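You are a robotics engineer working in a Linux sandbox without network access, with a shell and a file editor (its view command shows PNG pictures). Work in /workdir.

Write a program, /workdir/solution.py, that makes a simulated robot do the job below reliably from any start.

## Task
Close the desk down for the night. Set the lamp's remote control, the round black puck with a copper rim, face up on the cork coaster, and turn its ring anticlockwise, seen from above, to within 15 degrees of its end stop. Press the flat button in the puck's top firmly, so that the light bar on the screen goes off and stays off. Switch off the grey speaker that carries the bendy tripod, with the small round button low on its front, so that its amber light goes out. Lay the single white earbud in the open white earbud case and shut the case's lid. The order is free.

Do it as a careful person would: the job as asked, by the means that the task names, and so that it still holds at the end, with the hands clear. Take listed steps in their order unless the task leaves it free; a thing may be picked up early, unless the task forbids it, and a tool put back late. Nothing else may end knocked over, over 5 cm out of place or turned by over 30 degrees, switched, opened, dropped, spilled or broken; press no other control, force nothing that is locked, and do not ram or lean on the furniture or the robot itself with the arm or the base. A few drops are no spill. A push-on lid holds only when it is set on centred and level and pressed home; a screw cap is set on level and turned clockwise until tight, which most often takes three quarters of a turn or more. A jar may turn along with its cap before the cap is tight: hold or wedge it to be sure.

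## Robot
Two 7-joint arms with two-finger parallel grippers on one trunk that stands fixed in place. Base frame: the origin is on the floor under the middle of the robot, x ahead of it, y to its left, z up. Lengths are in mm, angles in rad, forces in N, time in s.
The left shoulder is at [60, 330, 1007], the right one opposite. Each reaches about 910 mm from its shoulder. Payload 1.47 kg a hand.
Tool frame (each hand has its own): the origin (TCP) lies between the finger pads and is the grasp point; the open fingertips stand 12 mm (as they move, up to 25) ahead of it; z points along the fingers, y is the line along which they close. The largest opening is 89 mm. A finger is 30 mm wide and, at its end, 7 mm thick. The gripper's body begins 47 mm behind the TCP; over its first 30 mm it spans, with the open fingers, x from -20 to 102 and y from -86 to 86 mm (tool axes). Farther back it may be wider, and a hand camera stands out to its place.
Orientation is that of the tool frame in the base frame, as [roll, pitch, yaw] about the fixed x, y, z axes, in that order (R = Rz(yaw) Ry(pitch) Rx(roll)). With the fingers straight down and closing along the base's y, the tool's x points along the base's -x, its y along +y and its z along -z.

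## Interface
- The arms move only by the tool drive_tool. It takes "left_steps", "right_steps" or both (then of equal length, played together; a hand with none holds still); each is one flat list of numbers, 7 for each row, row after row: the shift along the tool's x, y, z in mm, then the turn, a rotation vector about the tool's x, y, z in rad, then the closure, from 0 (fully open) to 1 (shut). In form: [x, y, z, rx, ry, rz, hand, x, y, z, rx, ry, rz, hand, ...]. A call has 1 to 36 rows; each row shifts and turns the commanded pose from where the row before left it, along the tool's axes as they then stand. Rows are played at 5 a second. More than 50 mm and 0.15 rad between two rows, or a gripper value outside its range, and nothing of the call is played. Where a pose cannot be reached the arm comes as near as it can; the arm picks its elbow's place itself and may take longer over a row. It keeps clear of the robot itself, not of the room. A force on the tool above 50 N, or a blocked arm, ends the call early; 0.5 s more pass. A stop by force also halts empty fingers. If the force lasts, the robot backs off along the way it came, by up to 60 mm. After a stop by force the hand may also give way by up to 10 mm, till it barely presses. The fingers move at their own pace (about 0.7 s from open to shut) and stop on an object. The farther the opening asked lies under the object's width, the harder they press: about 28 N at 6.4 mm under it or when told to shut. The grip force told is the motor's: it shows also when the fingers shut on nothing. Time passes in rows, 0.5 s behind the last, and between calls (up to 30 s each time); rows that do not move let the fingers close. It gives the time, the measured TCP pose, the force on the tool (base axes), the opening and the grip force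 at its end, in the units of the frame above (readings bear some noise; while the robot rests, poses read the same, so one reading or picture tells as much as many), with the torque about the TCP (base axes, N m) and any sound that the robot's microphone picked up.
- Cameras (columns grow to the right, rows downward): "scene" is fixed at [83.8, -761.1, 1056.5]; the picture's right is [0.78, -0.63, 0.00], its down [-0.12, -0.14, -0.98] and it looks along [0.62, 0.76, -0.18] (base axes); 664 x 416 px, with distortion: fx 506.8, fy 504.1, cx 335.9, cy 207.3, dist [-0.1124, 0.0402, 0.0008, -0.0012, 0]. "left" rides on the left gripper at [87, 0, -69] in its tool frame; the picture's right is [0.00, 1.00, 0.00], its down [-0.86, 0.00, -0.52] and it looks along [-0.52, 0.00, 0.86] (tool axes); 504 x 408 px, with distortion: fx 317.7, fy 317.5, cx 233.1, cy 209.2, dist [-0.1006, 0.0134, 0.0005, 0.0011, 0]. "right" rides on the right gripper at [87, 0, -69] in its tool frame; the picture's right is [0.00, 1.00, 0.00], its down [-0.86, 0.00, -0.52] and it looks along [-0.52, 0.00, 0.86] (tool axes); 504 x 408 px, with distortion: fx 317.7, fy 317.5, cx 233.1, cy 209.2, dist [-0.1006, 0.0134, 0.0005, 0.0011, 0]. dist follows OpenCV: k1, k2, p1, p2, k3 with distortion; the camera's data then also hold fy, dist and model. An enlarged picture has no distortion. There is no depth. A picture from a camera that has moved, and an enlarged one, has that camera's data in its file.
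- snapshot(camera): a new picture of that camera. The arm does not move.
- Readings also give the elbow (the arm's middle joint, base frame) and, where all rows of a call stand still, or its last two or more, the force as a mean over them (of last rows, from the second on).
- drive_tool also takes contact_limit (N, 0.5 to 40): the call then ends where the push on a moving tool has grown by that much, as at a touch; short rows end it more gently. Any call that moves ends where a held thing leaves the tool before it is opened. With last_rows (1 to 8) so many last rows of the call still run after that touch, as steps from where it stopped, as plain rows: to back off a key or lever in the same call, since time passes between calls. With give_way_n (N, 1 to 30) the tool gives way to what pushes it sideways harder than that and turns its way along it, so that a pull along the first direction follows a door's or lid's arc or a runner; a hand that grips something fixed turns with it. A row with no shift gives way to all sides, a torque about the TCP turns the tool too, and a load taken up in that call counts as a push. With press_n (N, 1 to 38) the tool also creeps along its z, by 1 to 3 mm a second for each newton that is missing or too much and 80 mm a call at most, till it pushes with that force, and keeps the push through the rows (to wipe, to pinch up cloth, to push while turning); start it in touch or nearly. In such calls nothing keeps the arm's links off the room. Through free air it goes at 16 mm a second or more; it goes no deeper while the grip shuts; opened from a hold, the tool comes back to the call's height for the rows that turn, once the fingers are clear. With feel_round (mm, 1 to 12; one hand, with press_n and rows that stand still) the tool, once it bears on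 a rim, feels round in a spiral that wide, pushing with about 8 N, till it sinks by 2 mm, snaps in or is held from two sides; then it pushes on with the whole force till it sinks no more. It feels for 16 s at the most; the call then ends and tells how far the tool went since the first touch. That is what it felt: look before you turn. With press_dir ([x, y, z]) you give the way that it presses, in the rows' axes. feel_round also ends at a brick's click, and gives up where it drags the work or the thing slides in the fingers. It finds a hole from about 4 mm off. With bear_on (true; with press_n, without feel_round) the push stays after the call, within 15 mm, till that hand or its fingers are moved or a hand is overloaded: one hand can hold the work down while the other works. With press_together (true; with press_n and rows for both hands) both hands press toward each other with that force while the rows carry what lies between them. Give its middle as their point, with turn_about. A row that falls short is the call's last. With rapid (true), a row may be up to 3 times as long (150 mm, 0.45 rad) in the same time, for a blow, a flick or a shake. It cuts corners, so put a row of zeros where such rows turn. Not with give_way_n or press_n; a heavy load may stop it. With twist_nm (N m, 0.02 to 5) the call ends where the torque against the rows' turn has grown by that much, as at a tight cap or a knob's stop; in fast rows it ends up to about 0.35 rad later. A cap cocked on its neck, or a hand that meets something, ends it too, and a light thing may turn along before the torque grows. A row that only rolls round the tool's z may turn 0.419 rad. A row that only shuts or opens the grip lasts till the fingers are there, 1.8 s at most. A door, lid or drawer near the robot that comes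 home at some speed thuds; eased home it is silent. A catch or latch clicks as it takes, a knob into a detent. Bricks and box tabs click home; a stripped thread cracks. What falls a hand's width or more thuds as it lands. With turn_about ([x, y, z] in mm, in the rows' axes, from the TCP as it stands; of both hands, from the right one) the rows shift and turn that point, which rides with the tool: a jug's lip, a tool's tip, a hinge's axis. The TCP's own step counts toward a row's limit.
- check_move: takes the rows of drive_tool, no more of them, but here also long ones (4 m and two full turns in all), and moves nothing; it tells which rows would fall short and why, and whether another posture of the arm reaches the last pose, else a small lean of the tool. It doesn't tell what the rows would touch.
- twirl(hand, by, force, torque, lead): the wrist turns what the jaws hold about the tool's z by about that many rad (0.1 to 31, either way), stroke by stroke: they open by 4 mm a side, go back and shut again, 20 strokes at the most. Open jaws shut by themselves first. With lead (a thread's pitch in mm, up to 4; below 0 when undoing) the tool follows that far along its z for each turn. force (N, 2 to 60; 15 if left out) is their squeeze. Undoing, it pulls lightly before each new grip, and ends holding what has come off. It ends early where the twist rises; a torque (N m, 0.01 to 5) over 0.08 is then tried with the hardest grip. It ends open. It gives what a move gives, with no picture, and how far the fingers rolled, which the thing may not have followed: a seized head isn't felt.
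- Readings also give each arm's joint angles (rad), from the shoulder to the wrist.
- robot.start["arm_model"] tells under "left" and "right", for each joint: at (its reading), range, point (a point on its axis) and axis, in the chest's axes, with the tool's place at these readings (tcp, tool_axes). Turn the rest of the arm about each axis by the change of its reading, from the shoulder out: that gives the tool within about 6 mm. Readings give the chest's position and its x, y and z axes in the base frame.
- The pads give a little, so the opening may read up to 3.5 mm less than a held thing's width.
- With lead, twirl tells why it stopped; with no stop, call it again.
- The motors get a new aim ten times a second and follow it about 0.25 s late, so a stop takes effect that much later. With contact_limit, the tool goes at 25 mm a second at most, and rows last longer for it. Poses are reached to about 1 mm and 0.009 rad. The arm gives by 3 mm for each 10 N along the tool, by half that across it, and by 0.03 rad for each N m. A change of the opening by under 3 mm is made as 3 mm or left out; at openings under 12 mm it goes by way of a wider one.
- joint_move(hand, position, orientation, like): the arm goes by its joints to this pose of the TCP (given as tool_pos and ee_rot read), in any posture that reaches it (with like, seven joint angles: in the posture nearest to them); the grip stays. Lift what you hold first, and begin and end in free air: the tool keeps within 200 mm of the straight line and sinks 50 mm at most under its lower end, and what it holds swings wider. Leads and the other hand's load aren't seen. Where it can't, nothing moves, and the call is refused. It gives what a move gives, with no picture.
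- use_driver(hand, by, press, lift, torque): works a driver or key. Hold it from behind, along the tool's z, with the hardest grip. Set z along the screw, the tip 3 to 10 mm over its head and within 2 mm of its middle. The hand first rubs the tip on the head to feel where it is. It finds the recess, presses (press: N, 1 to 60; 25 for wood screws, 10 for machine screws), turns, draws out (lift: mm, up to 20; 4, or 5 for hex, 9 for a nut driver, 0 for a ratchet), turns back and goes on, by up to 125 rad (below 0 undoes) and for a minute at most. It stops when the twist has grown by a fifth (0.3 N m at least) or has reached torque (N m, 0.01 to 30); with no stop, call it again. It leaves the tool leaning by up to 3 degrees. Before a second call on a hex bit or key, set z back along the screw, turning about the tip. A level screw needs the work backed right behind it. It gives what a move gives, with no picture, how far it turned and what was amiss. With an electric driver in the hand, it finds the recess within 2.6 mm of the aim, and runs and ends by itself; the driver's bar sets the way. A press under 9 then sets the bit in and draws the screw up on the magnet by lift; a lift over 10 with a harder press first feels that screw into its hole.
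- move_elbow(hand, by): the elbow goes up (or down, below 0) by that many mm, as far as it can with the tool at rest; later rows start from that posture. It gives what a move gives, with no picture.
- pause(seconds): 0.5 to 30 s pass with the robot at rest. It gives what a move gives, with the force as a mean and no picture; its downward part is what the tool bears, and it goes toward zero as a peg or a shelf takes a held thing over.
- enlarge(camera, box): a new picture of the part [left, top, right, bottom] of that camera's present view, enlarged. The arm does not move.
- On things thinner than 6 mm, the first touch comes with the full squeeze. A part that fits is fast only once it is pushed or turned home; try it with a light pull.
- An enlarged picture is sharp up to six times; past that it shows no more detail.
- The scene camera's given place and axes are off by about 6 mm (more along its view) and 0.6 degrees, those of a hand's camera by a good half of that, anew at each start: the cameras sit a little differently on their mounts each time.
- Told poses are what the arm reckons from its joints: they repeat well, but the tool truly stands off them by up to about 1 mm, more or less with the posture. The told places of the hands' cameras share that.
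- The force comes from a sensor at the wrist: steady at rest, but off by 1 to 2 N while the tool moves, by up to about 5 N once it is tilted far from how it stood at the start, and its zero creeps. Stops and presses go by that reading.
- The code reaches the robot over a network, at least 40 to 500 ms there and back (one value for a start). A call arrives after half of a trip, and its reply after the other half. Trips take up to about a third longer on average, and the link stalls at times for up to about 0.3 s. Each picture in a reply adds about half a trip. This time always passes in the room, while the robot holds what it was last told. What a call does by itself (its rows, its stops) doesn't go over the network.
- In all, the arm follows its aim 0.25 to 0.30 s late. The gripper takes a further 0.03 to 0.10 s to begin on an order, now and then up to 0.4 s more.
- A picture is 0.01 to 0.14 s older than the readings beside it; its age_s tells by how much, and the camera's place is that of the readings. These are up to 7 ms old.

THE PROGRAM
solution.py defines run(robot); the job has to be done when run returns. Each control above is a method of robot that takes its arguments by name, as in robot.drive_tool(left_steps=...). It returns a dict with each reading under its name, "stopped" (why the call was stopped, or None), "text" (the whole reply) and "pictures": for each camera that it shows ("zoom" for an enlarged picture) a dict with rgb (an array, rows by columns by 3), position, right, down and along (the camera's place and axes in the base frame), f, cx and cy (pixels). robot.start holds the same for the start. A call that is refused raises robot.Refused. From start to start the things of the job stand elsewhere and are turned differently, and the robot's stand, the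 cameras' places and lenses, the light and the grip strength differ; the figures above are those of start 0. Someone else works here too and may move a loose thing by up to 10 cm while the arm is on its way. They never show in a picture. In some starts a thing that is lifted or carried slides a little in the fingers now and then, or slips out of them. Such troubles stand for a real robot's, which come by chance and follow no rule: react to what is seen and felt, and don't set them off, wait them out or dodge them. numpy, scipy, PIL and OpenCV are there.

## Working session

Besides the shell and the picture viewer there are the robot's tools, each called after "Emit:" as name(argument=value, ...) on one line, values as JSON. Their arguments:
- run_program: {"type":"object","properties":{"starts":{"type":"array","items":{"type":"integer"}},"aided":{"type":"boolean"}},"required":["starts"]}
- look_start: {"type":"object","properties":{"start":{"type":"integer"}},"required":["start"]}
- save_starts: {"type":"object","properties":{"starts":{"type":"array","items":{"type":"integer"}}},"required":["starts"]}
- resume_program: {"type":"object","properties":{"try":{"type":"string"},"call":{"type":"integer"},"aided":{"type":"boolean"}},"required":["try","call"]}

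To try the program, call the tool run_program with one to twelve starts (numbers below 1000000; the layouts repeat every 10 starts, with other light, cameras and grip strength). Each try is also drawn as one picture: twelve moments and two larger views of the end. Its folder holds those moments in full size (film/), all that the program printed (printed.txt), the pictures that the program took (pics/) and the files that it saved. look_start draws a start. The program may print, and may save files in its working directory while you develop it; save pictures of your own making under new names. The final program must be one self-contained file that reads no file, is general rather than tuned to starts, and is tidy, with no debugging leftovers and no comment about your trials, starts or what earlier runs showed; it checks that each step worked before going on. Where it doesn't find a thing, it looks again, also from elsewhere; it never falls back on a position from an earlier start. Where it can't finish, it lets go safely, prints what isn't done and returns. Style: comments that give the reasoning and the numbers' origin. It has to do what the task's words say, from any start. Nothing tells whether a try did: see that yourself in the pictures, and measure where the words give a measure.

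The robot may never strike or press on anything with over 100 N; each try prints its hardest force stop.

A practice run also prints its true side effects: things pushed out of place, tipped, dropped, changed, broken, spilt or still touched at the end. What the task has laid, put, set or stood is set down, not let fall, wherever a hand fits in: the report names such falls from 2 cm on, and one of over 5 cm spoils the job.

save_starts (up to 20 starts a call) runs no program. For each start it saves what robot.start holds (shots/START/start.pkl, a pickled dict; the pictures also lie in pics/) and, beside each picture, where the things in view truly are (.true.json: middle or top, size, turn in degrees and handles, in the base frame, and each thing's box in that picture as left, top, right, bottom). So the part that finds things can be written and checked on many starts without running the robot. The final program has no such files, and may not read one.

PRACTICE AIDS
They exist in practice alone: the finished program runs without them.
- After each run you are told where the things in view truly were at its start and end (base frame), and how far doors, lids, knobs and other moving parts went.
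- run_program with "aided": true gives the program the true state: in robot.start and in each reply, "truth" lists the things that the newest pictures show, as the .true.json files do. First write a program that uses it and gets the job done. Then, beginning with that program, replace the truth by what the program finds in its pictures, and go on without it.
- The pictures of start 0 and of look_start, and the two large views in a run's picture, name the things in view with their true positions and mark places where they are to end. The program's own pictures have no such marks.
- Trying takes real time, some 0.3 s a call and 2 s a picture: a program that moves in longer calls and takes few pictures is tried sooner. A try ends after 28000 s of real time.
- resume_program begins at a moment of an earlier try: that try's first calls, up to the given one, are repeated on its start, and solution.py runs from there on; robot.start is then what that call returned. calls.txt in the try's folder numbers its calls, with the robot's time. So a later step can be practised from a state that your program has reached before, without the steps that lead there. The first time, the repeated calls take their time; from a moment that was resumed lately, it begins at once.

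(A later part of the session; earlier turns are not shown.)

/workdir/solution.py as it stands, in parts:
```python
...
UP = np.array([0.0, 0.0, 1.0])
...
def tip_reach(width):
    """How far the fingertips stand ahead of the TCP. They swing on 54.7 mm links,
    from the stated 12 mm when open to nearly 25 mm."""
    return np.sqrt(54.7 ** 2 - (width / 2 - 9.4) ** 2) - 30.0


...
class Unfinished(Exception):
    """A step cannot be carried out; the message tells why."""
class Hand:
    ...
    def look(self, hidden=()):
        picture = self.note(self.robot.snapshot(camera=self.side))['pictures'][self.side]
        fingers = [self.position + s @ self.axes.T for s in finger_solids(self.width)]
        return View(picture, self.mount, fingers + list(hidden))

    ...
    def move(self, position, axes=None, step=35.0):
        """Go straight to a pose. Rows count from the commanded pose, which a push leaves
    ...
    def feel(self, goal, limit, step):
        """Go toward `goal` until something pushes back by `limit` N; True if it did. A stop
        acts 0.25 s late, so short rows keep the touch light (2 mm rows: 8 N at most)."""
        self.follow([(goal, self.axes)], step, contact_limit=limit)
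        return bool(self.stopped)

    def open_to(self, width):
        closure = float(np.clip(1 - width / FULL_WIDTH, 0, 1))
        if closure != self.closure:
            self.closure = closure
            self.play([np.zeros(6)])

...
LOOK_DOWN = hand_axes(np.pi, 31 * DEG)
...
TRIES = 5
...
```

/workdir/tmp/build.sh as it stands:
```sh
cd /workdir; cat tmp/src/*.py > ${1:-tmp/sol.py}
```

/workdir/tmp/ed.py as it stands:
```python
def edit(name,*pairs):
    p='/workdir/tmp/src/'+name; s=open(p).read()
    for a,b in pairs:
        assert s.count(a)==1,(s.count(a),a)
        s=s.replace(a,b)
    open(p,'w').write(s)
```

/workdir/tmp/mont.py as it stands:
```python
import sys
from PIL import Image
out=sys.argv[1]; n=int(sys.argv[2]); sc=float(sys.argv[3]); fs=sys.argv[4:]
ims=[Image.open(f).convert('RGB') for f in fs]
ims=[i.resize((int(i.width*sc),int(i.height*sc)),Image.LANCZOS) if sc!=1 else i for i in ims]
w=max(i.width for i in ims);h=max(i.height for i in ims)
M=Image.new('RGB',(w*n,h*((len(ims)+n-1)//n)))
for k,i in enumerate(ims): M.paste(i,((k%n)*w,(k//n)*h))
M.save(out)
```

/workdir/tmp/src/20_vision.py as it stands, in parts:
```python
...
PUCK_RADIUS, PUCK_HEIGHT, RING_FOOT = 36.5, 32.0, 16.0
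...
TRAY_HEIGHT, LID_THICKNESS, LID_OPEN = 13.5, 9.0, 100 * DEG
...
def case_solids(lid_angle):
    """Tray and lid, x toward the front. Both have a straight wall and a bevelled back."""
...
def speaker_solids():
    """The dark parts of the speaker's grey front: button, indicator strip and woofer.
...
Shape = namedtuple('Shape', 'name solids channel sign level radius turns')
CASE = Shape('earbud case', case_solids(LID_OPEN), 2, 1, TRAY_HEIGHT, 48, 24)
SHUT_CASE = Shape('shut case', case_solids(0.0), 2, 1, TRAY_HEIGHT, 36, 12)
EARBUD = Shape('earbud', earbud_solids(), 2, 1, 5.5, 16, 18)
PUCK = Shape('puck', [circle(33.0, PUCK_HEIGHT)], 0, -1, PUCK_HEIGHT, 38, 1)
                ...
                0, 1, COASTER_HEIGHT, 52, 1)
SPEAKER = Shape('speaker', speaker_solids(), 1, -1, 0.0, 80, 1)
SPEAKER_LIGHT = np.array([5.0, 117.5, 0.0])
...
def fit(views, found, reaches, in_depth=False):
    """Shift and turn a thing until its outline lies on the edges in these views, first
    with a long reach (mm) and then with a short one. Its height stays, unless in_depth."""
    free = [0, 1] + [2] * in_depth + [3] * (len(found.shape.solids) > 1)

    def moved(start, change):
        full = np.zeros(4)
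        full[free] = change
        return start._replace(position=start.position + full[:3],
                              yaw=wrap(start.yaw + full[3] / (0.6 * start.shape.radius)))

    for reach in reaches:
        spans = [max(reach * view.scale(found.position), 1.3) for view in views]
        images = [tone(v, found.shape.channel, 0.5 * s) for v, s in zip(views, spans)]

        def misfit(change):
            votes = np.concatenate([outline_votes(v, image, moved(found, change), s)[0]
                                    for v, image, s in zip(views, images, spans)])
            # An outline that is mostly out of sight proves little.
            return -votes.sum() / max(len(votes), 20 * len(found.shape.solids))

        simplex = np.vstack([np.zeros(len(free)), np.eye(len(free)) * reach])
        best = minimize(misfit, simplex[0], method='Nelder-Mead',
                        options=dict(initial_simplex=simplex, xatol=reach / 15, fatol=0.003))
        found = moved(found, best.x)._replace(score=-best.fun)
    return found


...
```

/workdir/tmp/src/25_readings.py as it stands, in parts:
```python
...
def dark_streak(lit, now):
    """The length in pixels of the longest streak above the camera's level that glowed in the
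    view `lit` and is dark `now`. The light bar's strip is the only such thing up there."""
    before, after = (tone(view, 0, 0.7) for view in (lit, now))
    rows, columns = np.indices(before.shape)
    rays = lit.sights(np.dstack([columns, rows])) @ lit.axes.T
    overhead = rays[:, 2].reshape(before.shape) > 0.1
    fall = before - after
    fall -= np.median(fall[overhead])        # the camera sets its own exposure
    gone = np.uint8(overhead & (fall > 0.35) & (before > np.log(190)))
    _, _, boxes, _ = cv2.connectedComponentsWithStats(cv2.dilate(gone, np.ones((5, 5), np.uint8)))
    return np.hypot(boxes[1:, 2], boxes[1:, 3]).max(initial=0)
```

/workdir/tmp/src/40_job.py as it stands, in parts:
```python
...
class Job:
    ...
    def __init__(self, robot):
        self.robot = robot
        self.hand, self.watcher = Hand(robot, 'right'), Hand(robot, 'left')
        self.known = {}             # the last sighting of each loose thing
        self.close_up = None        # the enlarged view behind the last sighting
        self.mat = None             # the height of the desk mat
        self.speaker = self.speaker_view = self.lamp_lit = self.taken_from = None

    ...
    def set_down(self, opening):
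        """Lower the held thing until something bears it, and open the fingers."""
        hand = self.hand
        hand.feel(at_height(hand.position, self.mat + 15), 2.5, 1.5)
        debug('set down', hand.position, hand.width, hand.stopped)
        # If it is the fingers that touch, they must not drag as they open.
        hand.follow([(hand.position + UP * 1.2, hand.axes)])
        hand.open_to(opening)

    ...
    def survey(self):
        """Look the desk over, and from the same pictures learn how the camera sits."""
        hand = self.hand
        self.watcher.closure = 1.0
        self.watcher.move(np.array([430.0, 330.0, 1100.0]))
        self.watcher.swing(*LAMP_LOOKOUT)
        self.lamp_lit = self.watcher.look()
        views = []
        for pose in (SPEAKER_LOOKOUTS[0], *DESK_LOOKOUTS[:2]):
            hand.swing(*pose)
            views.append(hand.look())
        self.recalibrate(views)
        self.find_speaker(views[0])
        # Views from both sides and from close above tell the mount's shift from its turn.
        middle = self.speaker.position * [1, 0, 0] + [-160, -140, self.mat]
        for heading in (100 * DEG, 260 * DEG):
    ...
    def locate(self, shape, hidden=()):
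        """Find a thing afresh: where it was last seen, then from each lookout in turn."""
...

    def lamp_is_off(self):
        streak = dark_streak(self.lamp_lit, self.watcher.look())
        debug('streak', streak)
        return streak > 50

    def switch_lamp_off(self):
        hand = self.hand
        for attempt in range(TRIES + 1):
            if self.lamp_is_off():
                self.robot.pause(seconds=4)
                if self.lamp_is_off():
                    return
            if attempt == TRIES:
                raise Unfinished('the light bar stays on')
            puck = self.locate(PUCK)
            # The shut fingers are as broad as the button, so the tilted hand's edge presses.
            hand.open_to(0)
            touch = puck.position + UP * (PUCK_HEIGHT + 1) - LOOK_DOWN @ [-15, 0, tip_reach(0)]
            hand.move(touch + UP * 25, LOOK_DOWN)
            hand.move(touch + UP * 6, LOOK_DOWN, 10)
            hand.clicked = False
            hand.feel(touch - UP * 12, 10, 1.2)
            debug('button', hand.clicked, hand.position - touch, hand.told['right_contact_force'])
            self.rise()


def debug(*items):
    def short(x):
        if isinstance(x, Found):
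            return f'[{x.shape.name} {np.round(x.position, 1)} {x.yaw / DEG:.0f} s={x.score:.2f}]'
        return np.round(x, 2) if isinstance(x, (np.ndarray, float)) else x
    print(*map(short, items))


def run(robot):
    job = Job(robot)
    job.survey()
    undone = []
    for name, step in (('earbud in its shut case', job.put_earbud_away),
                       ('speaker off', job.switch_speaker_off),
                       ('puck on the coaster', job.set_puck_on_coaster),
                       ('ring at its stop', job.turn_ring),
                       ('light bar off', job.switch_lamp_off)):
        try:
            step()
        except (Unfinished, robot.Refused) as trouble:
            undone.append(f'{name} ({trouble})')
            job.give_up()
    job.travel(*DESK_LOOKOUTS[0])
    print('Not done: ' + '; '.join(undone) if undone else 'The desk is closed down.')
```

Emit:
run_program(starts=[30])

```text
start 30: the program ran to its end; ended at 209 s after 159 calls; force stops 0; side effects: none; picture: runs/014_start30/film.png
truly, at the start (base frame, mm): lamp controller middle [560.0, -120.0, 771.0], turned -90.0 degrees; coaster middle [570.0, 20.0, 766.0], turned -90.0 degrees; brightness ring middle [560.0, -120.0, 787.0], turned to 150.0 degrees (shut 0.0, open 180.0); lamp button middle [560.0, -120.0, 794.0], slid to -0.0 (shut 0.0, open 2.0); bench speaker power button middle [771.0, -368.0, 920.0], slid to -0.0 (shut 0.0, open 2.0); earbud middle [533.0, -199.0, 768.0], turned 68.0 degrees; earbud case middle [628.0, -354.0, 767.0], turned 173.0 degrees; earbud case lid middle [624.0, -386.0, 795.0], turned to 100.0 degrees (shut 0.0, open 105.0); paper towel middle [540.0, 177.0, 768.0], its own corners [[470.0, 132.0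, 760.0], [490.0, 118.0, 784.0], [588.0, 108.0, 768.0], [569.0, 105.0, 763.0]], 53% lying open; menu key middle [683.0, 72.0, 774.0], slid to -0.0 (shut 0.0, open 1.0); second alt key middle [678.0, 97.0, 774.0], slid to -0.0 (shut 0.0, open 1.0); second ctrl key middle [688.0, 44.0, 774.0], slid to -0.0 (shut 0.0, open 1.0); left key middle [693.0, 17.0, 774.0], slid to -0.0 (shut 0.0, open 1.0); down key middle [697.0, -2.0, 774.0], slid to -0.0 (shut 0.0, open 1.0); right key middle [701.0, -20.0, 774.0], slid to -0.0 (shut 0.0, open 1.0); slash key middle [701.0, 85.0, 775.0], slid to -0.0 (shut 0.0, open 1.0)
truly, at the end (base frame, mm): lamp controller middle [572.0, 20.0, 777.0], turned -90.0 degrees; coaster middle [571.0, 20.0, 766.0], turned -89.0 degrees; brightness ring middle [572.0, 20.0, 793.0], turned to -0.0 degrees (shut 0.0, open 180.0); lamp button middle [572.0, 20.0, 800.0], slid to -0.0 (shut 0.0, open 2.0); bench speaker power button middle [770.0, -367.0, 919.0], slid to -0.0 (shut 0.0, open 2.0); earbud case middle [628.0, -356.0, 767.0], turned 173.0 degrees; earbud case lid middle [628.0, -356.0, 780.0], turned to -0.0 degrees (shut 0.0, open 105.0); ctrl key middle [641.0, 283.0, 774.0], slid to -0.0 (shut 0.0, open 1.0); fn key middle [646.0, 258.0, 774.0], slid to -0.0 (shut 0.0, open 1.0); shift key middle [662.0, 280.0, 775.0], slid to -0.0 (shut 0.0, open 1.0); paper towel middle [540.0, 177.0, 768.0], its own corners [[470.0, 132.0, 760.0], [490.0, 118.0, 784.0], [588.0, 108.0, 768.0], [569.0, 105.0, 763.0]], 53% lying open; alt key middle [650.0, 235.0, 774.0], slid to -0.0 (shut 0.0, open 1.0); caps key middle [681.0, 288.0, 776.0], slid to -0.0 (shut 0.0, open 1.0); z key middle [668.0, 250.0, 775.0], slid to -0.0 (shut 0.0, open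 1.0); a key middle [686.0, 263.0, 776.0], slid to -0.0 (shut 0.0, open 1.0); x key middle [671.0, 232.0, 775.0], slid to -0.0 (shut 0.0, open 1.0)
truly, parts that move: brightness ring turns from 0 (shut) to 180 (open) degrees: 150 at the start, -0 to 150.1 on the way, -0 at the end; lamp button slides from 0 (shut) to 2 (open) mm: -0 at the start, -0 to -0 on the way, -0 at the end; bench speaker power button slides from 0 (shut) to 2 (open) mm: -0 at the start, -0 to 0.9 on the way, -0 at the end; earbud case lid turns from 0 (shut) to 105 (open) degrees: 100 at the start, 0 to 100.1 on the way, -0 at the end; menu key slides from 0 (shut) to 1 (open) mm: -0 at the start, -0 to -0 on the way, -0 at the end; second alt key slides from 0 (shut) to 1 (open) mm: -0 at the start, -0 to -0 on the way, -0 at the end; second ctrl key slides from 0 (shut) to 1 (open) mm: -0 at the start, -0 to -0 on the way, -0 at the end; left key slides from 0 (shut) to 1 (open) mm: -0 at the start, -0 to -0 on the way, -0 at the end
survey [ 0.45  5.56  2.53 -0.   -0.    0.01] 762.25 [speaker [ 764.7 -367.2  921.7] -16 s=0.93] [earbud case [ 626.5 -353.3  764. ] 83 s=0.98] [earbud [ 532.9 -199.4  764. ] -20 s=0.98] [coaster [570.2  19.2 764. ] 0 s=0.93] [puck [ 560.1 -120.3  764. ] 0 s=0.85]
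inspect [earbud case [ 627.7 -354.7  759.3] 83 s=0.99]
in tray [earbud [ 643.6 -339.2  762.3] 144 s=0.29] False [26.68 27.18]
inspect [earbud [ 532.6 -200.1  762.3] -21 s=0.99]
still there [earbud [ 531.5 -199.3  762.3] -22 s=0.99] 1.33
pinch touch [-0.53  0.28  1.24]
pinch 14.0 [-0.63  0.48  2.24]
route [ 529.8 -198.8  808.9] [ 617.99 -332.37  808.9 ] [ 627.56 -355.47  808.9 ] 158.6 263.09 -2.3
carried 14.0 None
still there [earbud case [ 627.8 -355.3  759.3] 90 s=0.66] 0.67
set down [ 627.9 -355.4  791. ] 14.0 stopped in row 14 (right hand): the force on the tool changed by as much as was asked; the commanded pose now lies on the row's line, as far along as the tool got
inspect [earbud case [ 627.8 -354.9  759.3] 83 s=0.99]
in tray [earbud [ 627.8 -353.1  762.3] 84 s=0.58] True [16.09  7.49]
still there [earbud case [ 626.5 -353.8  759.3] 83 s=0.70] 1.76
lid True 24.06
inspect [earbud case [ 628.1 -356.   759.3] 82 s=0.53]
inspect [earbud case [ 806.9 -364.8  759.3] -43 s=0.44]
inspect [earbud case [ 628.  -354.4  759.3] 90 s=0.39]
speaker [speaker [ 767.5 -368.   919.6] -16 s=0.89] True
braced [-5.74  3.33  0.05]
pressed 4 True [-1.2, 0.2, 0.2]
speaker [speaker [ 768.8 -365.7  918.7] -15 s=0.91] False
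inspect [puck [ 559.8 -120.8  762.3] 0 s=0.97]
inspect [coaster [570.4  19.2 762.3] 0 s=0.95]
still there [puck [ 560.1 -120.6  762.3] 0 s=0.96] 0.36
ring 72.9 [-0.12  0.11  1.13]
carried 72.9 None
set down [570.1  18.8 811. ] 72.9 stopped in row 11 (right hand): the force on the tool changed by as much as was asked; the commanded pose now lies on the row's line, as far along as the tool got
inspect [puck [569.9  18.4 768.3] 0 s=0.97]
inspect [coaster [569.9  19.3 762.3] 0 s=0.90]
inspect [puck [569.9  18.3 768.3] 0 s=0.97]
ring travel 150.57
still there [puck [569.7  19.  768.3] 0 s=0.91] 0.64
ring 72.9 [0.32 0.25 0.43]
inspect [puck [571.6  19.5 768.3] 0 s=0.98]
ring travel 0.49
streak 70.77
streak 70.77
Not done: earbud in its shut case (the earbud case was not found)
```

```bash
cd /workdir; ls runs/014_start30/pics/*.png | xargs -n1 basename | tr '\n' ' '; grep -n "snapshot\|enlarge" runs/014_start30/calls.txt | head -3; head -c 600 runs/014_start30/calls.txt
```

```text
000_left.png 000_right.png 000_scene.png 004_left.png 006_right.png 009_right.png 011_right.png 016_right.png 021_right.png 024_right.png 027_right.png 030_right.png 033_right.png 034_zoom.png 036_right.png 037_zoom.png 042_right.png 053_right.png 064_right.png 065_zoom.png 070_right.png 081_right.png 082_right.png 083_zoom.png 087_right.png 090_right.png 093_right.png 094_zoom.png 099_right.png 101_right.png 105_right.png 106_zoom.png 109_right.png 114_right.png 115_zoom.png 130_right.png 131_zoom.png 137_right.png 138_zoom.png 140_right.png 141_zoom.png 144_right.png 159_right.png 160_zoom.png 161_right.png 162_zoom.png 163_right.png 164_zoom.png 168_right.png 179_right.png 180_zoom.png 181_left.png 184_left.png 3:3 7.6 s snapshot
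5:5 11.7 s snapshot
7:7 14.0 s snapshot
1 3.2 s drive_tool
2 7.5 s joint_move
3 7.6 s snapshot
4 11.6 s joint_move
5 11.7 s snapshot
6 13.9 s joint_move
7 14.0 s snapshot
8 16.4 s joint_move
9 16.5 s snapshot
10 18.9 s joint_move
11 19.7 s drive_tool
12 20.5 s drive_tool
13 20.6 s snapshot
14 24.3 s joint_move
15 25.1 s drive_tool
16 26.0 s drive_tool
17 26.1 s snapshot
18 29.3 s joint_move
19 30.1 s drive_tool
20 30.2 s snapshot
21 31.7 s drive_tool
22 31.8 s snapshot
23 33.3 s drive_tool
24 34.1 s drive_tool
25 34.2 s snapshot
26 38.4 s drive_tool
27 38.5 s snapshot
28 39.1 s enlarge
29 41.3 s drive_tool
30 41.4 s snapshot
31 41.7
```

View /workdir/runs/014_start30/film.png

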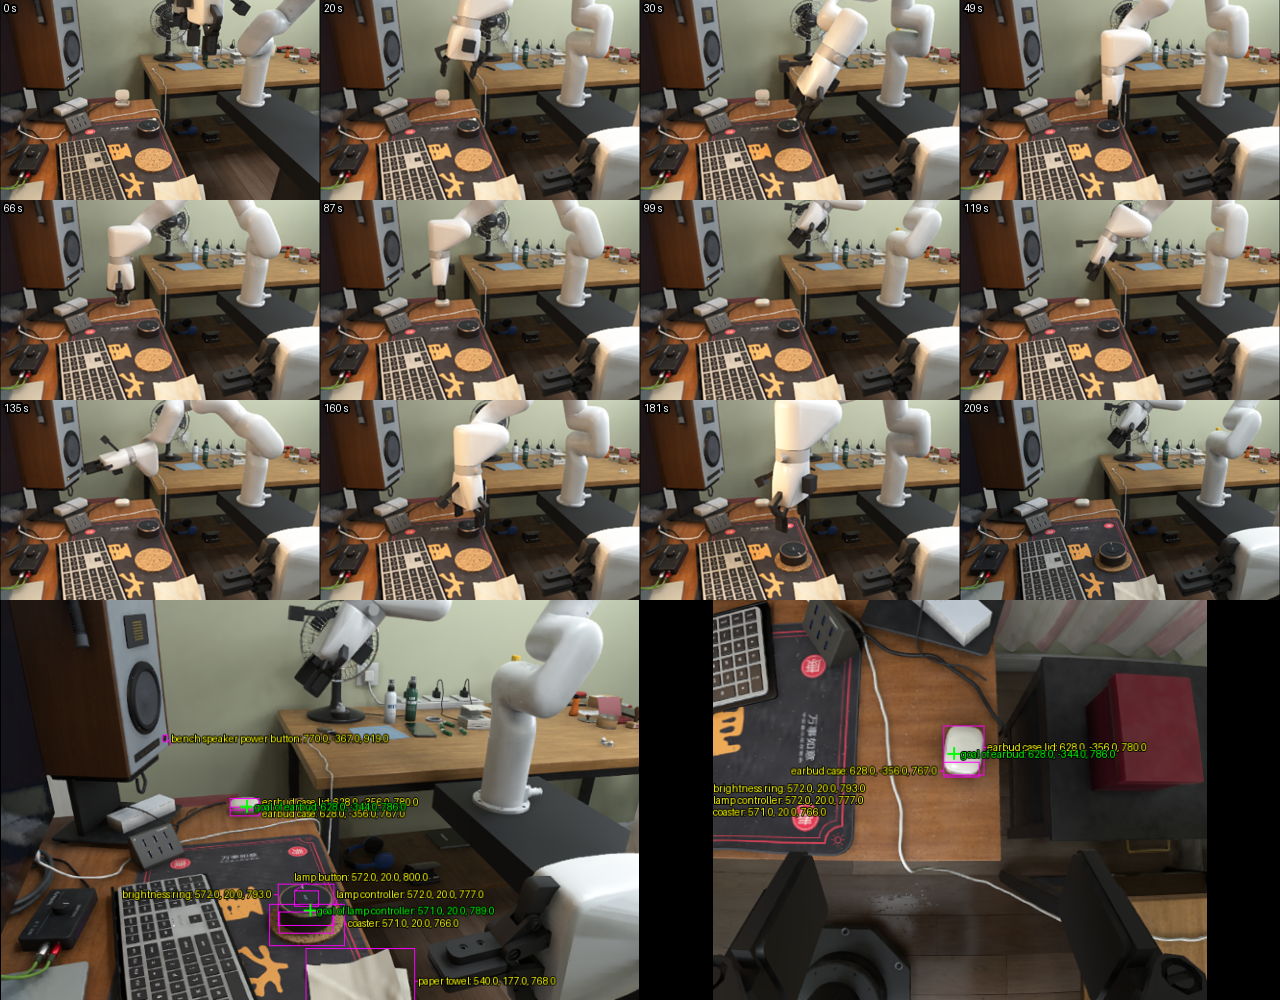

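```bash
cd /workdir; python tmp/mont.py tmp/m.png 3 1 runs/014_start30/pics/{053_right,065_zoom,070_right,081_right,004_left,181_left}.png
```

```text
(no output)
```

View /workdir/tmp/m.png

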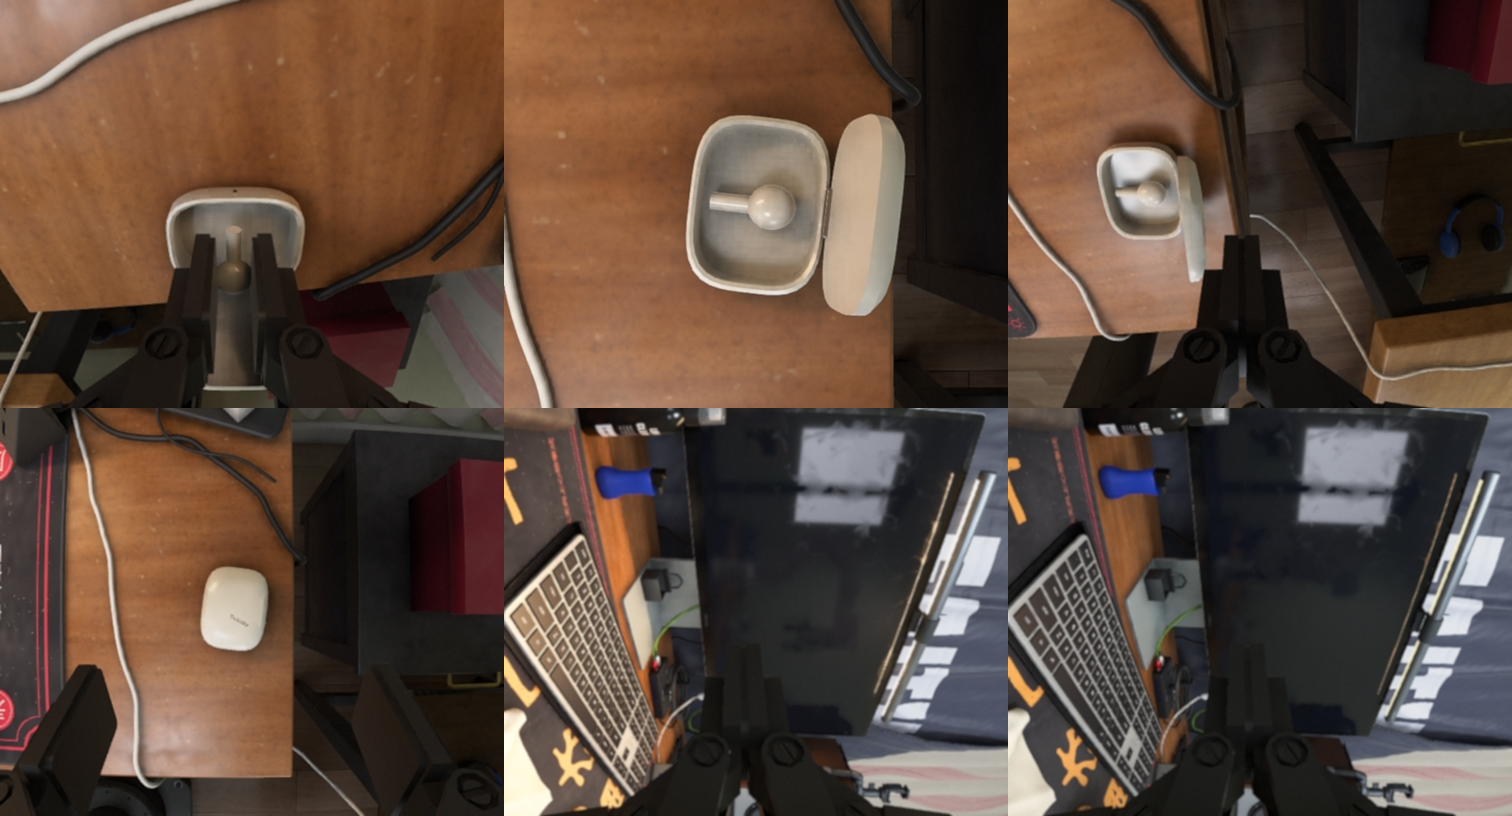

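```bash
cd /workdir/tmp; python - <<'E'
from ed import edit
edit('20_vision.py',("Shape('shut case', case_solids(0.0), 2, 1, TRAY_HEIGHT, 36, 12)","Shape('shut case', [np.vstack(case_solids(0.0))], 2, 1, TRAY_HEIGHT, 36, 24)"),
("[3] * (len(found.shape.solids) > 1)","[3] * (found.shape.turns > 1)"),
("speaker_solids(), 1, -1, 0.0, 80, 1)","speaker_solids(), 1, -1, 0.0, 80, 120)"))
edit('25_readings.py',("(fall > 0.35) & (before > np.log(190))","(fall > 0.3) & (before > np.log(150))"))
s=open('src/40_job.py').read()
a=s.index("    def lamp_is_off"); b=s.index("def debug")
s=s[:a]+'''    def switch_lamp_off(self):
        """The button toggles, so each press is judged by what it did to the light bar."""
        hand = self.hand
        for _ in range(TRIES):
            puck = self.locate(PUCK)
            # The shut fingers are as broad as the button, so the tilted hand's edge presses.
            hand.open_to(0)
            touch = puck.position + UP * (PUCK_HEIGHT + 1) - LOOK_DOWN @ [-15, 0, tip_reach(0)]
            hand.move(touch + UP * 30, LOOK_DOWN)
            before = self.watcher.look()
            hand.move(touch + UP * 6, LOOK_DOWN, 10)
            hand.clicked = False
            hand.feel(touch - UP * 12, 10, 1.2)
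            debug('button', hand.clicked, hand.position - touch, hand.told['right_contact_force'])
            hand.move(touch + UP * 30, LOOK_DOWN, 10)
            # It has to stay off, so the second look comes only after a while.
            self.robot.pause(seconds=5)
            streak = dark_streak(before, self.watcher.look())
            debug('streak', streak)
            if streak > 50:
                return
        raise Unfinished('the light bar stays on')


'''+s[b:]
s=s.replace("        self.lamp_lit = self.watcher.look()\n","").replace("self.lamp_lit = ","")
s=s.replace("debug('set down', hand.position, hand.width, hand.stopped)","debug('set down', hand.position, hand.width, bool(hand.stopped))")
s=s.replace("    print(*map(short, items))","    print(*map(short, items))").replace("    print('Not done: '","    print('\\n' * 1500)\n    print('Not done: '")
open('src/40_job.py','w').write(s)
E
sh build.sh; sh build.sh solution.py
```

```text
(no output)
```

Emit:
run_program(starts=[31,32,33,34,35,36,37,38,39])

```text
start 31: the program ran to its end; ended at 219 s after 144 calls; force stops 0; side effects: none; picture: runs/015_start31/film.png
truly, at the start (base frame, mm): lamp controller middle [647.0, -81.0, 771.0], turned 1.0 degrees; coaster middle [670.0, 20.0, 766.0], turned -90.0 degrees; brightness ring middle [647.0, -81.0, 787.0], turned to 150.0 degrees (shut 0.0, open 180.0); lamp button middle [647.0, -81.0, 794.0], slid to -0.0 (shut 0.0, open 2.0); bench speaker power button middle [871.0, -368.0, 920.0], slid to -0.0 (shut 0.0, open 2.0); earbud middle [646.0, -176.0, 768.0], turned -89.0 degrees; earbud case middle [690.0, -373.0, 767.0], turned -131.0 degrees; earbud case lid middle [715.0, -394.0, 795.0], turned to 100.0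 degrees (shut 0.0, open 105.0); charging cable middle [650.0, -393.0, 713.0]
truly, at the end (base frame, mm): lamp controller middle [673.0, 20.0, 777.0], turned 5.0 degrees; coaster middle [671.0, 20.0, 766.0], turned -90.0 degrees; brightness ring middle [673.0, 20.0, 793.0], turned to 0.0 degrees (shut 0.0, open 180.0); lamp button middle [673.0, 20.0, 800.0], slid to -0.0 (shut 0.0, open 2.0); bench speaker power button middle [870.0, -367.0, 920.0], slid to -0.0 (shut 0.0, open 2.0); earbud case middle [690.0, -373.0, 767.0], turned -130.0 degrees; earbud case lid middle [690.0, -373.0, 780.0], turned to -0.0 degrees (shut 0.0, open 105.0); paper towel middle [640.0, 177.0, 768.0], its own corners [[570.0, 132.0, 760.0], [590.0, 118.0, 784.0], [688.0, 108.0, 768.0], [669.0, 105.0, 763.0]], 53% lying open; ctrl key middle [741.0, 283.0, 774.0], slid to -0.0 (shut 0.0, open 1.0); fn key middle [746.0, 258.0, 774.0], slid to -0.0 (shut 0.0, open 1.0); shift key middle [762.0, 280.0, 775.0], slid to -0.0 (shut 0.0, open 1.0); alt key middle [750.0, 235.0, 774.0], slid to -0.0 (shut 0.0, open 1.0); z key middle [768.0, 250.0, 775.0], slid to -0.0 (shut 0.0, open 1.0); caps key middle [781.0, 288.0, 776.0], slid to -0.0 (shut 0.0, open 1.0); x key middle [771.0, 232.0, 775.0], slid to -0.0 (shut 0.0, open 1.0); a key middle [786.0, 263.0, 776.0], slid to -0.0 (shut 0.0, open 1.0)
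truly, parts that move: brightness ring turns from 0 (shut) to 180 (open) degrees: 150 at the start, -0 to 150.3 on the way, 0 at the end; lamp button slides from 0 (shut) to 2 (open) mm: -0 at the start, -0 to 2 on the way, -0 at the end; bench speaker power button slides from 0 (shut) to 2 (open) mm: -0 at the start, -0 to 1.7 on the way, -0 at the end; earbud case lid turns from 0 (shut) to 105 (open) degrees: 100 at the start, -0 to 100.1 on the way, -0 at the end; ctrl key slides from 0 (shut) to 1 (open) mm: -0 at the start, -0 to -0 on the way, -0 at the end; fn key slides from 0 (shut) to 1 (open) mm: -0 at the start, -0 to -0 on the way, -0 at the end; shift key slides from 0 (shut) to 1 (open) mm: -0 at the start, -0 to -0 on the way, -0 at the end; alt key slides from 0 (shut) to 1 (open) mm: -0 at the start, -0 to -0 on the way, -0 at the end
] 140 s=0.55] True [15.54  7.81]
still there [earbud case [ 689.4 -373.3  759.1] 138 s=0.95] 1.29
lid True 23.88
inspect [shut case [ 691.1 -373.9  759.1] 140 s=0.97]
speaker [speaker [ 866.8 -367.4  921. ] -16 s=0.91] True
braced [-4.78  3.54  0.  ]
pressed 5 True [-7.2, -2.0, 0.4]
speaker [speaker [ 869.  -365.2  919.2] -15 s=0.91] False
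inspect [puck [647.7 -81.1 762.1] 0 s=0.98]
inspect [coaster [670.7  20.  762.1] 0 s=0.95]
still there [puck [647.8 -80.6 762.1] 0 s=0.95] 0.43
ring 72.7 [0.01 0.07 1.05]
carried 72.7 None
set down [670.6  20.5 805.7] 72.7 True
inspect [puck [670.7  20.1 768.1] 0 s=0.97]
inspect [coaster [670.6  20.  762.1] 0 s=0.91]
inspect [puck [670.7  20.2 768.1] 0 s=0.97]
ring travel 150.45
still there [puck [670.9  20.  768.1] 0 s=0.94] 0.34
ring 72.4 [-0.4  -0.24  0.15]
inspect [puck [672.3  19.4 768.1] 0 s=0.98]
ring travel 0.47
inspect [puck [672.3  19.4 768.1] 0 s=0.98]
button True [ 0.75  0.79 -1.14] [0.1, 0.0, 2.1]
streak 128.41





























































































































































































































































































































































































































































































































































































































































































































































































































































































































































































































































































































































































































































































































































































































































































































































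The desk is closed down.

start 32: the program ran to its end; ended at 202 s after 142 calls; force stops 0; side effects: none; picture: runs/015_start32/film.png
truly, at the start (base frame, mm): lamp controller middle [661.0, -82.0, 771.0], turned -180.0 degrees; coaster middle [670.0, 20.0, 766.0], turned -90.0 degrees; brightness ring middle [661.0, -82.0, 787.0], turned to 150.0 degrees (shut 0.0, open 180.0); lamp button middle [661.0, -82.0, 794.0], slid to -0.0 (shut 0.0, open 2.0); earbud middle [637.0, -193.0, 768.0], turned -6.0 degrees; earbud case middle [712.0, -351.0, 767.0], turned 152.0 degrees; earbud case lid middle [697.0, -380.0, 795.0], turned to 100.0 degrees (shut 0.0, open 105.0); paper towel middle [640.0, 177.0, 768.0], its own corners [[570.0, 132.0, 760.0], [590.0, 118.0, 784.0], [688.0, 108.0, 768.0], [669.0, 105.0, 763.0]], 53% lying open; charging cable middle [650.0, -392.0, 713.0]
truly, at the end (base frame, mm): lamp controller middle [672.0, 22.0, 777.0], turned -176.0 degrees; coaster middle [670.0, 20.0, 766.0], turned -89.0 degrees; brightness ring middle [672.0, 22.0, 793.0], turned to 0.0 degrees (shut 0.0, open 180.0); lamp button middle [672.0, 22.0, 800.0], slid to -0.0 (shut 0.0, open 2.0); earbud case middle [712.0, -349.0, 767.0], turned 152.0 degrees; earbud case lid middle [712.0, -349.0, 780.0], turned to -0.0 degrees (shut 0.0, open 105.0); paper towel middle [640.0, 177.0, 768.0], its own corners [[570.0, 132.0, 760.0], [590.0, 118.0, 784.0], [688.0, 108.0, 768.0], [669.0, 105.0, 763.0]], 53% lying open; ctrl key middle [741.0, 283.0, 774.0], slid to -0.0 (shut 0.0, open 1.0); fn key middle [746.0, 258.0, 774.0], slid to -0.0 (shut 0.0, open 1.0); shift key middle [762.0, 280.0, 775.0], slid to -0.0 (shut 0.0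, open 1.0); alt key middle [750.0, 235.0, 774.0], slid to -0.0 (shut 0.0, open 1.0); z key middle [768.0, 250.0, 775.0], slid to -0.0 (shut 0.0, open 1.0); caps key middle [781.0, 288.0, 776.0], slid to -0.0 (shut 0.0, open 1.0); x key middle [771.0, 232.0, 775.0], slid to -0.0 (shut 0.0, open 1.0); a key middle [786.0, 263.0, 776.0], slid to -0.0 (shut 0.0, open 1.0); c key middle [775.0, 213.0, 775.0], slid to -0.0 (shut 0.0, open 1.0)
truly, parts that move: brightness ring turns from 0 (shut) to 180 (open) degrees: 150 at the start, -0 to 150 on the way, 0 at the end; lamp button slides from 0 (shut) to 2 (open) mm: -0 at the start, -0 to 2 on the way, -0 at the end; earbud case lid turns from 0 (shut) to 105 (open) degrees: 100 at the start, -0 to 100.1 on the way, -0 at the end; ctrl key slides from 0 (shut) to 1 (open) mm: -0 at the start, -0 to -0 on the way, -0 at the end; fn key slides from 0 (shut) to 1 (open) mm: -0 at the start, -0 to -0 on the way, -0 at the end; shift key slides from 0 (shut) to 1 (open) mm: -0 at the start, -0 to -0 on the way, -0 at the end; alt key slides from 0 (shut) to 1 (open) mm: -0 at the start, -0 to -0 on the way, -0 at the end; z key slides from 0 (shut) to 1 (open) mm: -0 at the start, -0 to -0 on the way, -0 at the end
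18 s=0.61] True [15.99  7.63]
still there [earbud case [ 709.9 -348.9  760. ] 62 s=0.79] 1.75
lid True 22.93
inspect [shut case [ 711.3 -349.2  760. ] 63 s=0.97]
speaker [speaker [ 866.6 -367.8  920.1] -16 s=0.88] True
braced [-4.11  4.08 -1.29]
pressed 4 True [-1.5, -0.7, -0.4]
speaker [speaker [ 867.9 -365.9  918.7] -15 s=0.90] False
inspect [puck [660.4 -82.3 763. ] 0 s=0.97]
inspect [coaster [669.9  19.8 763. ] 0 s=0.95]
still there [puck [660.9 -82.2 763. ] 0 s=0.91] 0.49
ring 72.8 [-0.45 -0.29 -0.7 ]
carried 72.8 None
set down [670.2  20.3 804.8] 72.8 True
inspect [puck [670.5  20.1 769. ] 0 s=0.97]
inspect [coaster [669.2  19.9 763. ] 0 s=0.91]
inspect [puck [670.5  20.2 769. ] 0 s=0.97]
ring travel 150.25
still there [puck [671.1  20.7 769. ] 0 s=0.95] 0.83
ring 72.8 [-0.41 -0.17 -0.5 ]
inspect [puck [670.4  21.  769. ] 0 s=0.98]
ring travel 0.54
inspect [puck [670.4  20.9 769. ] 0 s=0.98]
button True [-0.1   0.77 -2.09] [-0.3, 0.2, 1.9]
streak 124.92


















































































































































































































































































































































































































































































































































































































































































































































































































































































































































































































































































































































































































































































































































































































































































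










































































The desk is closed down.

start 33: the program ran to its end; ended at 190 s after 142 calls; force stops 0; side effects: none; picture: runs/015_start33/film.png
truly, at the start (base frame, mm): lamp controller middle [597.0, -123.0, 771.0], turned 167.0 degrees; coaster middle [620.0, 20.0, 766.0], turned -90.0 degrees; brightness ring middle [597.0, -123.0, 787.0], turned to 150.0 degrees (shut 0.0, open 180.0); lamp button middle [597.0, -123.0, 794.0], slid to -0.0 (shut 0.0, open 2.0); bench speaker power button middle [821.0, -368.0, 920.0], slid to -0.0 (shut 0.0, open 2.0); earbud middle [658.0, -205.0, 768.0], turned 112.0 degrees; earbud case middle [569.0, -330.0, 767.0], turned 99.0 degrees; earbud case lid middle [537.0, -335.0, 795.0], turned to 100.0 degrees (shut 0.0, open 105.0)
truly, at the end (base frame, mm): lamp controller middle [621.0, 21.0, 777.0], turned 172.0 degrees; coaster middle [620.0, 20.0, 766.0], turned -89.0 degrees; brightness ring middle [621.0, 21.0, 793.0], turned to 0.0 degrees (shut 0.0, open 180.0); lamp button middle [621.0, 21.0, 800.0], slid to -0.0 (shut 0.0, open 2.0); bench speaker power button middle [820.0, -367.0, 920.0], slid to -0.0 (shut 0.0, open 2.0); earbud case middle [569.0, -331.0, 767.0], turned 99.0 degrees; earbud case lid middle [569.0, -331.0, 780.0], turned to -0.0 degrees (shut 0.0, open 105.0); paper towel middle [590.0, 177.0, 768.0], its own corners [[520.0, 132.0, 760.0], [540.0, 118.0, 784.0], [638.0, 108.0, 768.0], [619.0, 105.0, 763.0]], 53% lying open; ctrl key middle [691.0, 283.0, 774.0], slid to -0.0 (shut 0.0, open 1.0); fn key middle [696.0, 258.0, 774.0], slid to -0.0 (shut 0.0, open 1.0); shift key middle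 [712.0, 280.0, 775.0], slid to -0.0 (shut 0.0, open 1.0); alt key middle [700.0, 235.0, 774.0], slid to -0.0 (shut 0.0, open 1.0); z key middle [718.0, 250.0, 775.0], slid to -0.0 (shut 0.0, open 1.0); caps key middle [731.0, 288.0, 776.0], slid to -0.0 (shut 0.0, open 1.0); x key middle [721.0, 232.0, 775.0], slid to -0.0 (shut 0.0, open 1.0); floss pick middle [639.0, 510.0, 764.0], turned 146.0 degrees
truly, parts that move: brightness ring turns from 0 (shut) to 180 (open) degrees: 150 at the start, -0 to 150.2 on the way, 0 at the end; lamp button slides from 0 (shut) to 2 (open) mm: -0 at the start, -0 to 2 on the way, -0 at the end; bench speaker power button slides from 0 (shut) to 2 (open) mm: -0 at the start, -0 to 1.4 on the way, -0 at the end; earbud case lid turns from 0 (shut) to 105 (open) degrees: 100 at the start, -0 to 100.1 on the way, -0 at the end; ctrl key slides from 0 (shut) to 1 (open) mm: -0 at the start, -0 to -0 on the way, -0 at the end; fn key slides from 0 (shut) to 1 (open) mm: -0 at the start, -0 to -0 on the way, -0 at the end; shift key slides from 0 (shut) to 1 (open) mm: -0 at the start, -0 to -0 on the way, -0 at the end; alt key slides from 0 (shut) to 1 (open) mm: -0 at the start, -0 to -0 on the way, -0 at the end
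.65] True [16.74  7.47]
still there [earbud case [ 568.6 -330.7  759.3] 10 s=0.97] 0.89
lid True 23.92
inspect [shut case [ 569.2 -331.2  759.3] -171 s=0.96]
speaker [speaker [ 817.5 -367.6  919.9] -16 s=0.90] True
braced [-6.34  3.52  0.45]
pressed 5 True [-2.5, -2.5, -0.2]
speaker [speaker [ 817.7 -366.2  919.4] -15 s=0.91] False
inspect [puck [ 597.  -123.2  762.3] 0 s=0.98]
inspect [coaster [620.1  19.8 762.3] 0 s=0.95]
still there [puck [ 596.9 -123.3  762.3] 0 s=0.94] 0.18
ring 72.8 [0.98 0.57 0.59]
carried 72.8 None
set down [620.5  19.  805.2] 72.8 True
inspect [puck [619.6  18.6 768.3] 0 s=0.97]
inspect [coaster [620.1  19.8 762.3] 0 s=0.91]
inspect [puck [619.5  18.7 768.3] 0 s=0.97]
ring travel 150.61
still there [puck [619.8  18.9 768.3] 0 s=0.95] 0.28
ring 72.0 [-0.05  0.01  1.09]
inspect [puck [620.1  19.7 768.3] 0 s=0.98]
ring travel 0.52
inspect [puck [620.1  19.7 768.3] 0 s=0.98]
button True [ 0.64  0.26 -1.3 ] [-1.0, -0.8, 2.0]
streak 136.12


















































































































































































































































































































































































































































































































































































































































































































































































































































































































































































































































































































































































































































































































































































































































































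










































































The desk is closed down.

start 34: the program ran to its end; ended at 228 s after 153 calls; force stops 0; side effects: none; picture: runs/015_start34/film.png
truly, at the start (base frame, mm): lamp controller middle [637.0, -160.0, 771.0], turned 93.0 degrees; coaster middle [670.0, -30.0, 766.0], turned -90.0 degrees; brightness ring middle [637.0, -160.0, 787.0], turned to 150.0 degrees (shut 0.0, open 180.0); lamp button middle [637.0, -160.0, 794.0], slid to -0.0 (shut 0.0, open 2.0); bench speaker power button middle [871.0, -418.0, 920.0], slid to -0.0 (shut 0.0, open 2.0); earbud middle [732.0, -262.0, 768.0], turned 61.0 degrees; earbud case middle [696.0, -407.0, 767.0], turned -113.0 degrees; earbud case lid middle [726.0, -420.0, 795.0], turned to 100.0 degrees (shut 0.0, open 105.0)
truly, at the end (base frame, mm): lamp controller middle [671.0, -30.0, 777.0], turned 98.0 degrees; coaster middle [670.0, -30.0, 766.0], turned -90.0 degrees; brightness ring middle [671.0, -30.0, 793.0], turned to 0.0 degrees (shut 0.0, open 180.0); lamp button middle [671.0, -30.0, 800.0], slid to -0.0 (shut 0.0, open 2.0); bench speaker power button middle [870.0, -417.0, 919.0], slid to -0.0 (shut 0.0, open 2.0); earbud case middle [697.0, -407.0, 767.0], turned -113.0 degrees; earbud case lid middle [697.0, -407.0, 780.0], turned to -0.0 degrees (shut 0.0, open 105.0); floss pick middle [689.0, 460.0, 764.0], turned 146.0 degrees; paper towel middle [640.0, 127.0, 768.0], its own corners [[570.0, 82.0, 760.0], [590.0, 68.0, 784.0], [688.0, 58.0, 768.0], [669.0, 55.0, 763.0]], 53% lying open; ctrl key middle [741.0, 233.0, 774.0], slid to -0.0 (shut 0.0, open 1.0); floss pick middle [706.0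, 492.0, 764.0], turned 148.0 degrees; fn key middle [746.0, 208.0, 774.0], slid to -0.0 (shut 0.0, open 1.0); shift key middle [762.0, 230.0, 775.0], slid to -0.0 (shut 0.0, open 1.0); alt key middle [750.0, 185.0, 774.0], slid to -0.0 (shut 0.0, open 1.0); caps key middle [781.0, 238.0, 776.0], slid to -0.0 (shut 0.0, open 1.0); cable cover middle [798.0, 393.0, 778.0], turned -95.0 degrees
truly, parts that move: brightness ring turns from 0 (shut) to 180 (open) degrees: 150 at the start, -0 to 150.5 on the way, 0 at the end; lamp button slides from 0 (shut) to 2 (open) mm: -0 at the start, -0 to 2 on the way, -0 at the end; bench speaker power button slides from 0 (shut) to 2 (open) mm: -0 at the start, -0 to 1.8 on the way, -0 at the end; earbud case lid turns from 0 (shut) to 105 (open) degrees: 100 at the start, -0 to 100.1 on the way, -0 at the end; ctrl key slides from 0 (shut) to 1 (open) mm: -0 at the start, -0 to -0 on the way, -0 at the end; fn key slides from 0 (shut) to 1 (open) mm: -0 at the start, -0 to -0 on the way, -0 at the end; shift key slides from 0 (shut) to 1 (open) mm: -0 at the start, -0 to -0 on the way, -0 at the end; alt key slides from 0 (shut) to 1 (open) mm: -0 at the start, -0 to -0 on the way, -0 at the end
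0.62] True [15.62  7.38]
still there [earbud case [ 694.3 -408.   759. ] 155 s=0.95] 1.14
lid True 24.2
inspect [shut case [ 696.3 -407.9  759. ] 157 s=0.97]
speaker [speaker [ 867.3 -417.9  919.3] -16 s=0.91] True
braced [-4.21  3.17 -0.55]
pressed 4 True [-1.8, 0.0, 0.0]
speaker [speaker [ 868.9 -415.9  918. ] -15 s=0.91] False
inspect [puck [ 636.6 -160.9  762. ] 0 s=0.98]
inspect [coaster [669.9 -31.4 762. ] 0 s=0.96]
still there [puck [ 636.3 -160.8  762. ] 0 s=0.94] 0.25
ring 72.8 [-0.26 -0.8   0.17]
carried 72.8 None
set down [670.1 -31.7 804.7] 72.8 True
inspect [puck [669.9 -32.4 768. ] 0 s=0.97]
inspect [coaster [669.4 -31.1 762. ] 0 s=0.91]
inspect [puck [669.8 -32.4 768. ] 0 s=0.97]
ring travel 150.74
still there [puck [669.9 -31.9 768. ] 0 s=0.96] 0.49
ring 72.4 [-0.03  0.01  0.27]
inspect [puck [670.3 -31.5 768. ] 0 s=0.98]
ring travel 0.45
inspect [puck [670.4 -31.5 768. ] 0 s=0.98]
button True [ 1.48  0.4  -1.21] [-0.2, 0.2, 0.8]
streak 117.39


















































































































































































































































































































































































































































































































































































































































































































































































































































































































































































































































































































































































































































































































































































































































































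










































































The desk is closed down.

start 35: the program ran to its end; ended at 227 s after 161 calls; force stops 0; side effects: none; picture: runs/015_start35/film.png
truly, at the start (base frame, mm): lamp controller middle [599.0, -112.0, 771.0], turned 148.0 degrees; coaster middle [620.0, 20.0, 766.0], turned -90.0 degrees; brightness ring middle [599.0, -112.0, 787.0], turned to 150.0 degrees (shut 0.0, open 180.0); lamp button middle [599.0, -112.0, 794.0], slid to -0.0 (shut 0.0, open 2.0); bench speaker power button middle [821.0, -368.0, 920.0], slid to -0.0 (shut 0.0, open 2.0); earbud middle [601.0, -208.0, 768.0], turned 176.0 degrees; earbud case middle [576.0, -337.0, 767.0], turned -101.0 degrees; earbud case lid middle [608.0, -343.0, 795.0], turned to 100.0 degrees (shut 0.0, open 105.0); charging cable middle [600.0, -392.0, 713.0]
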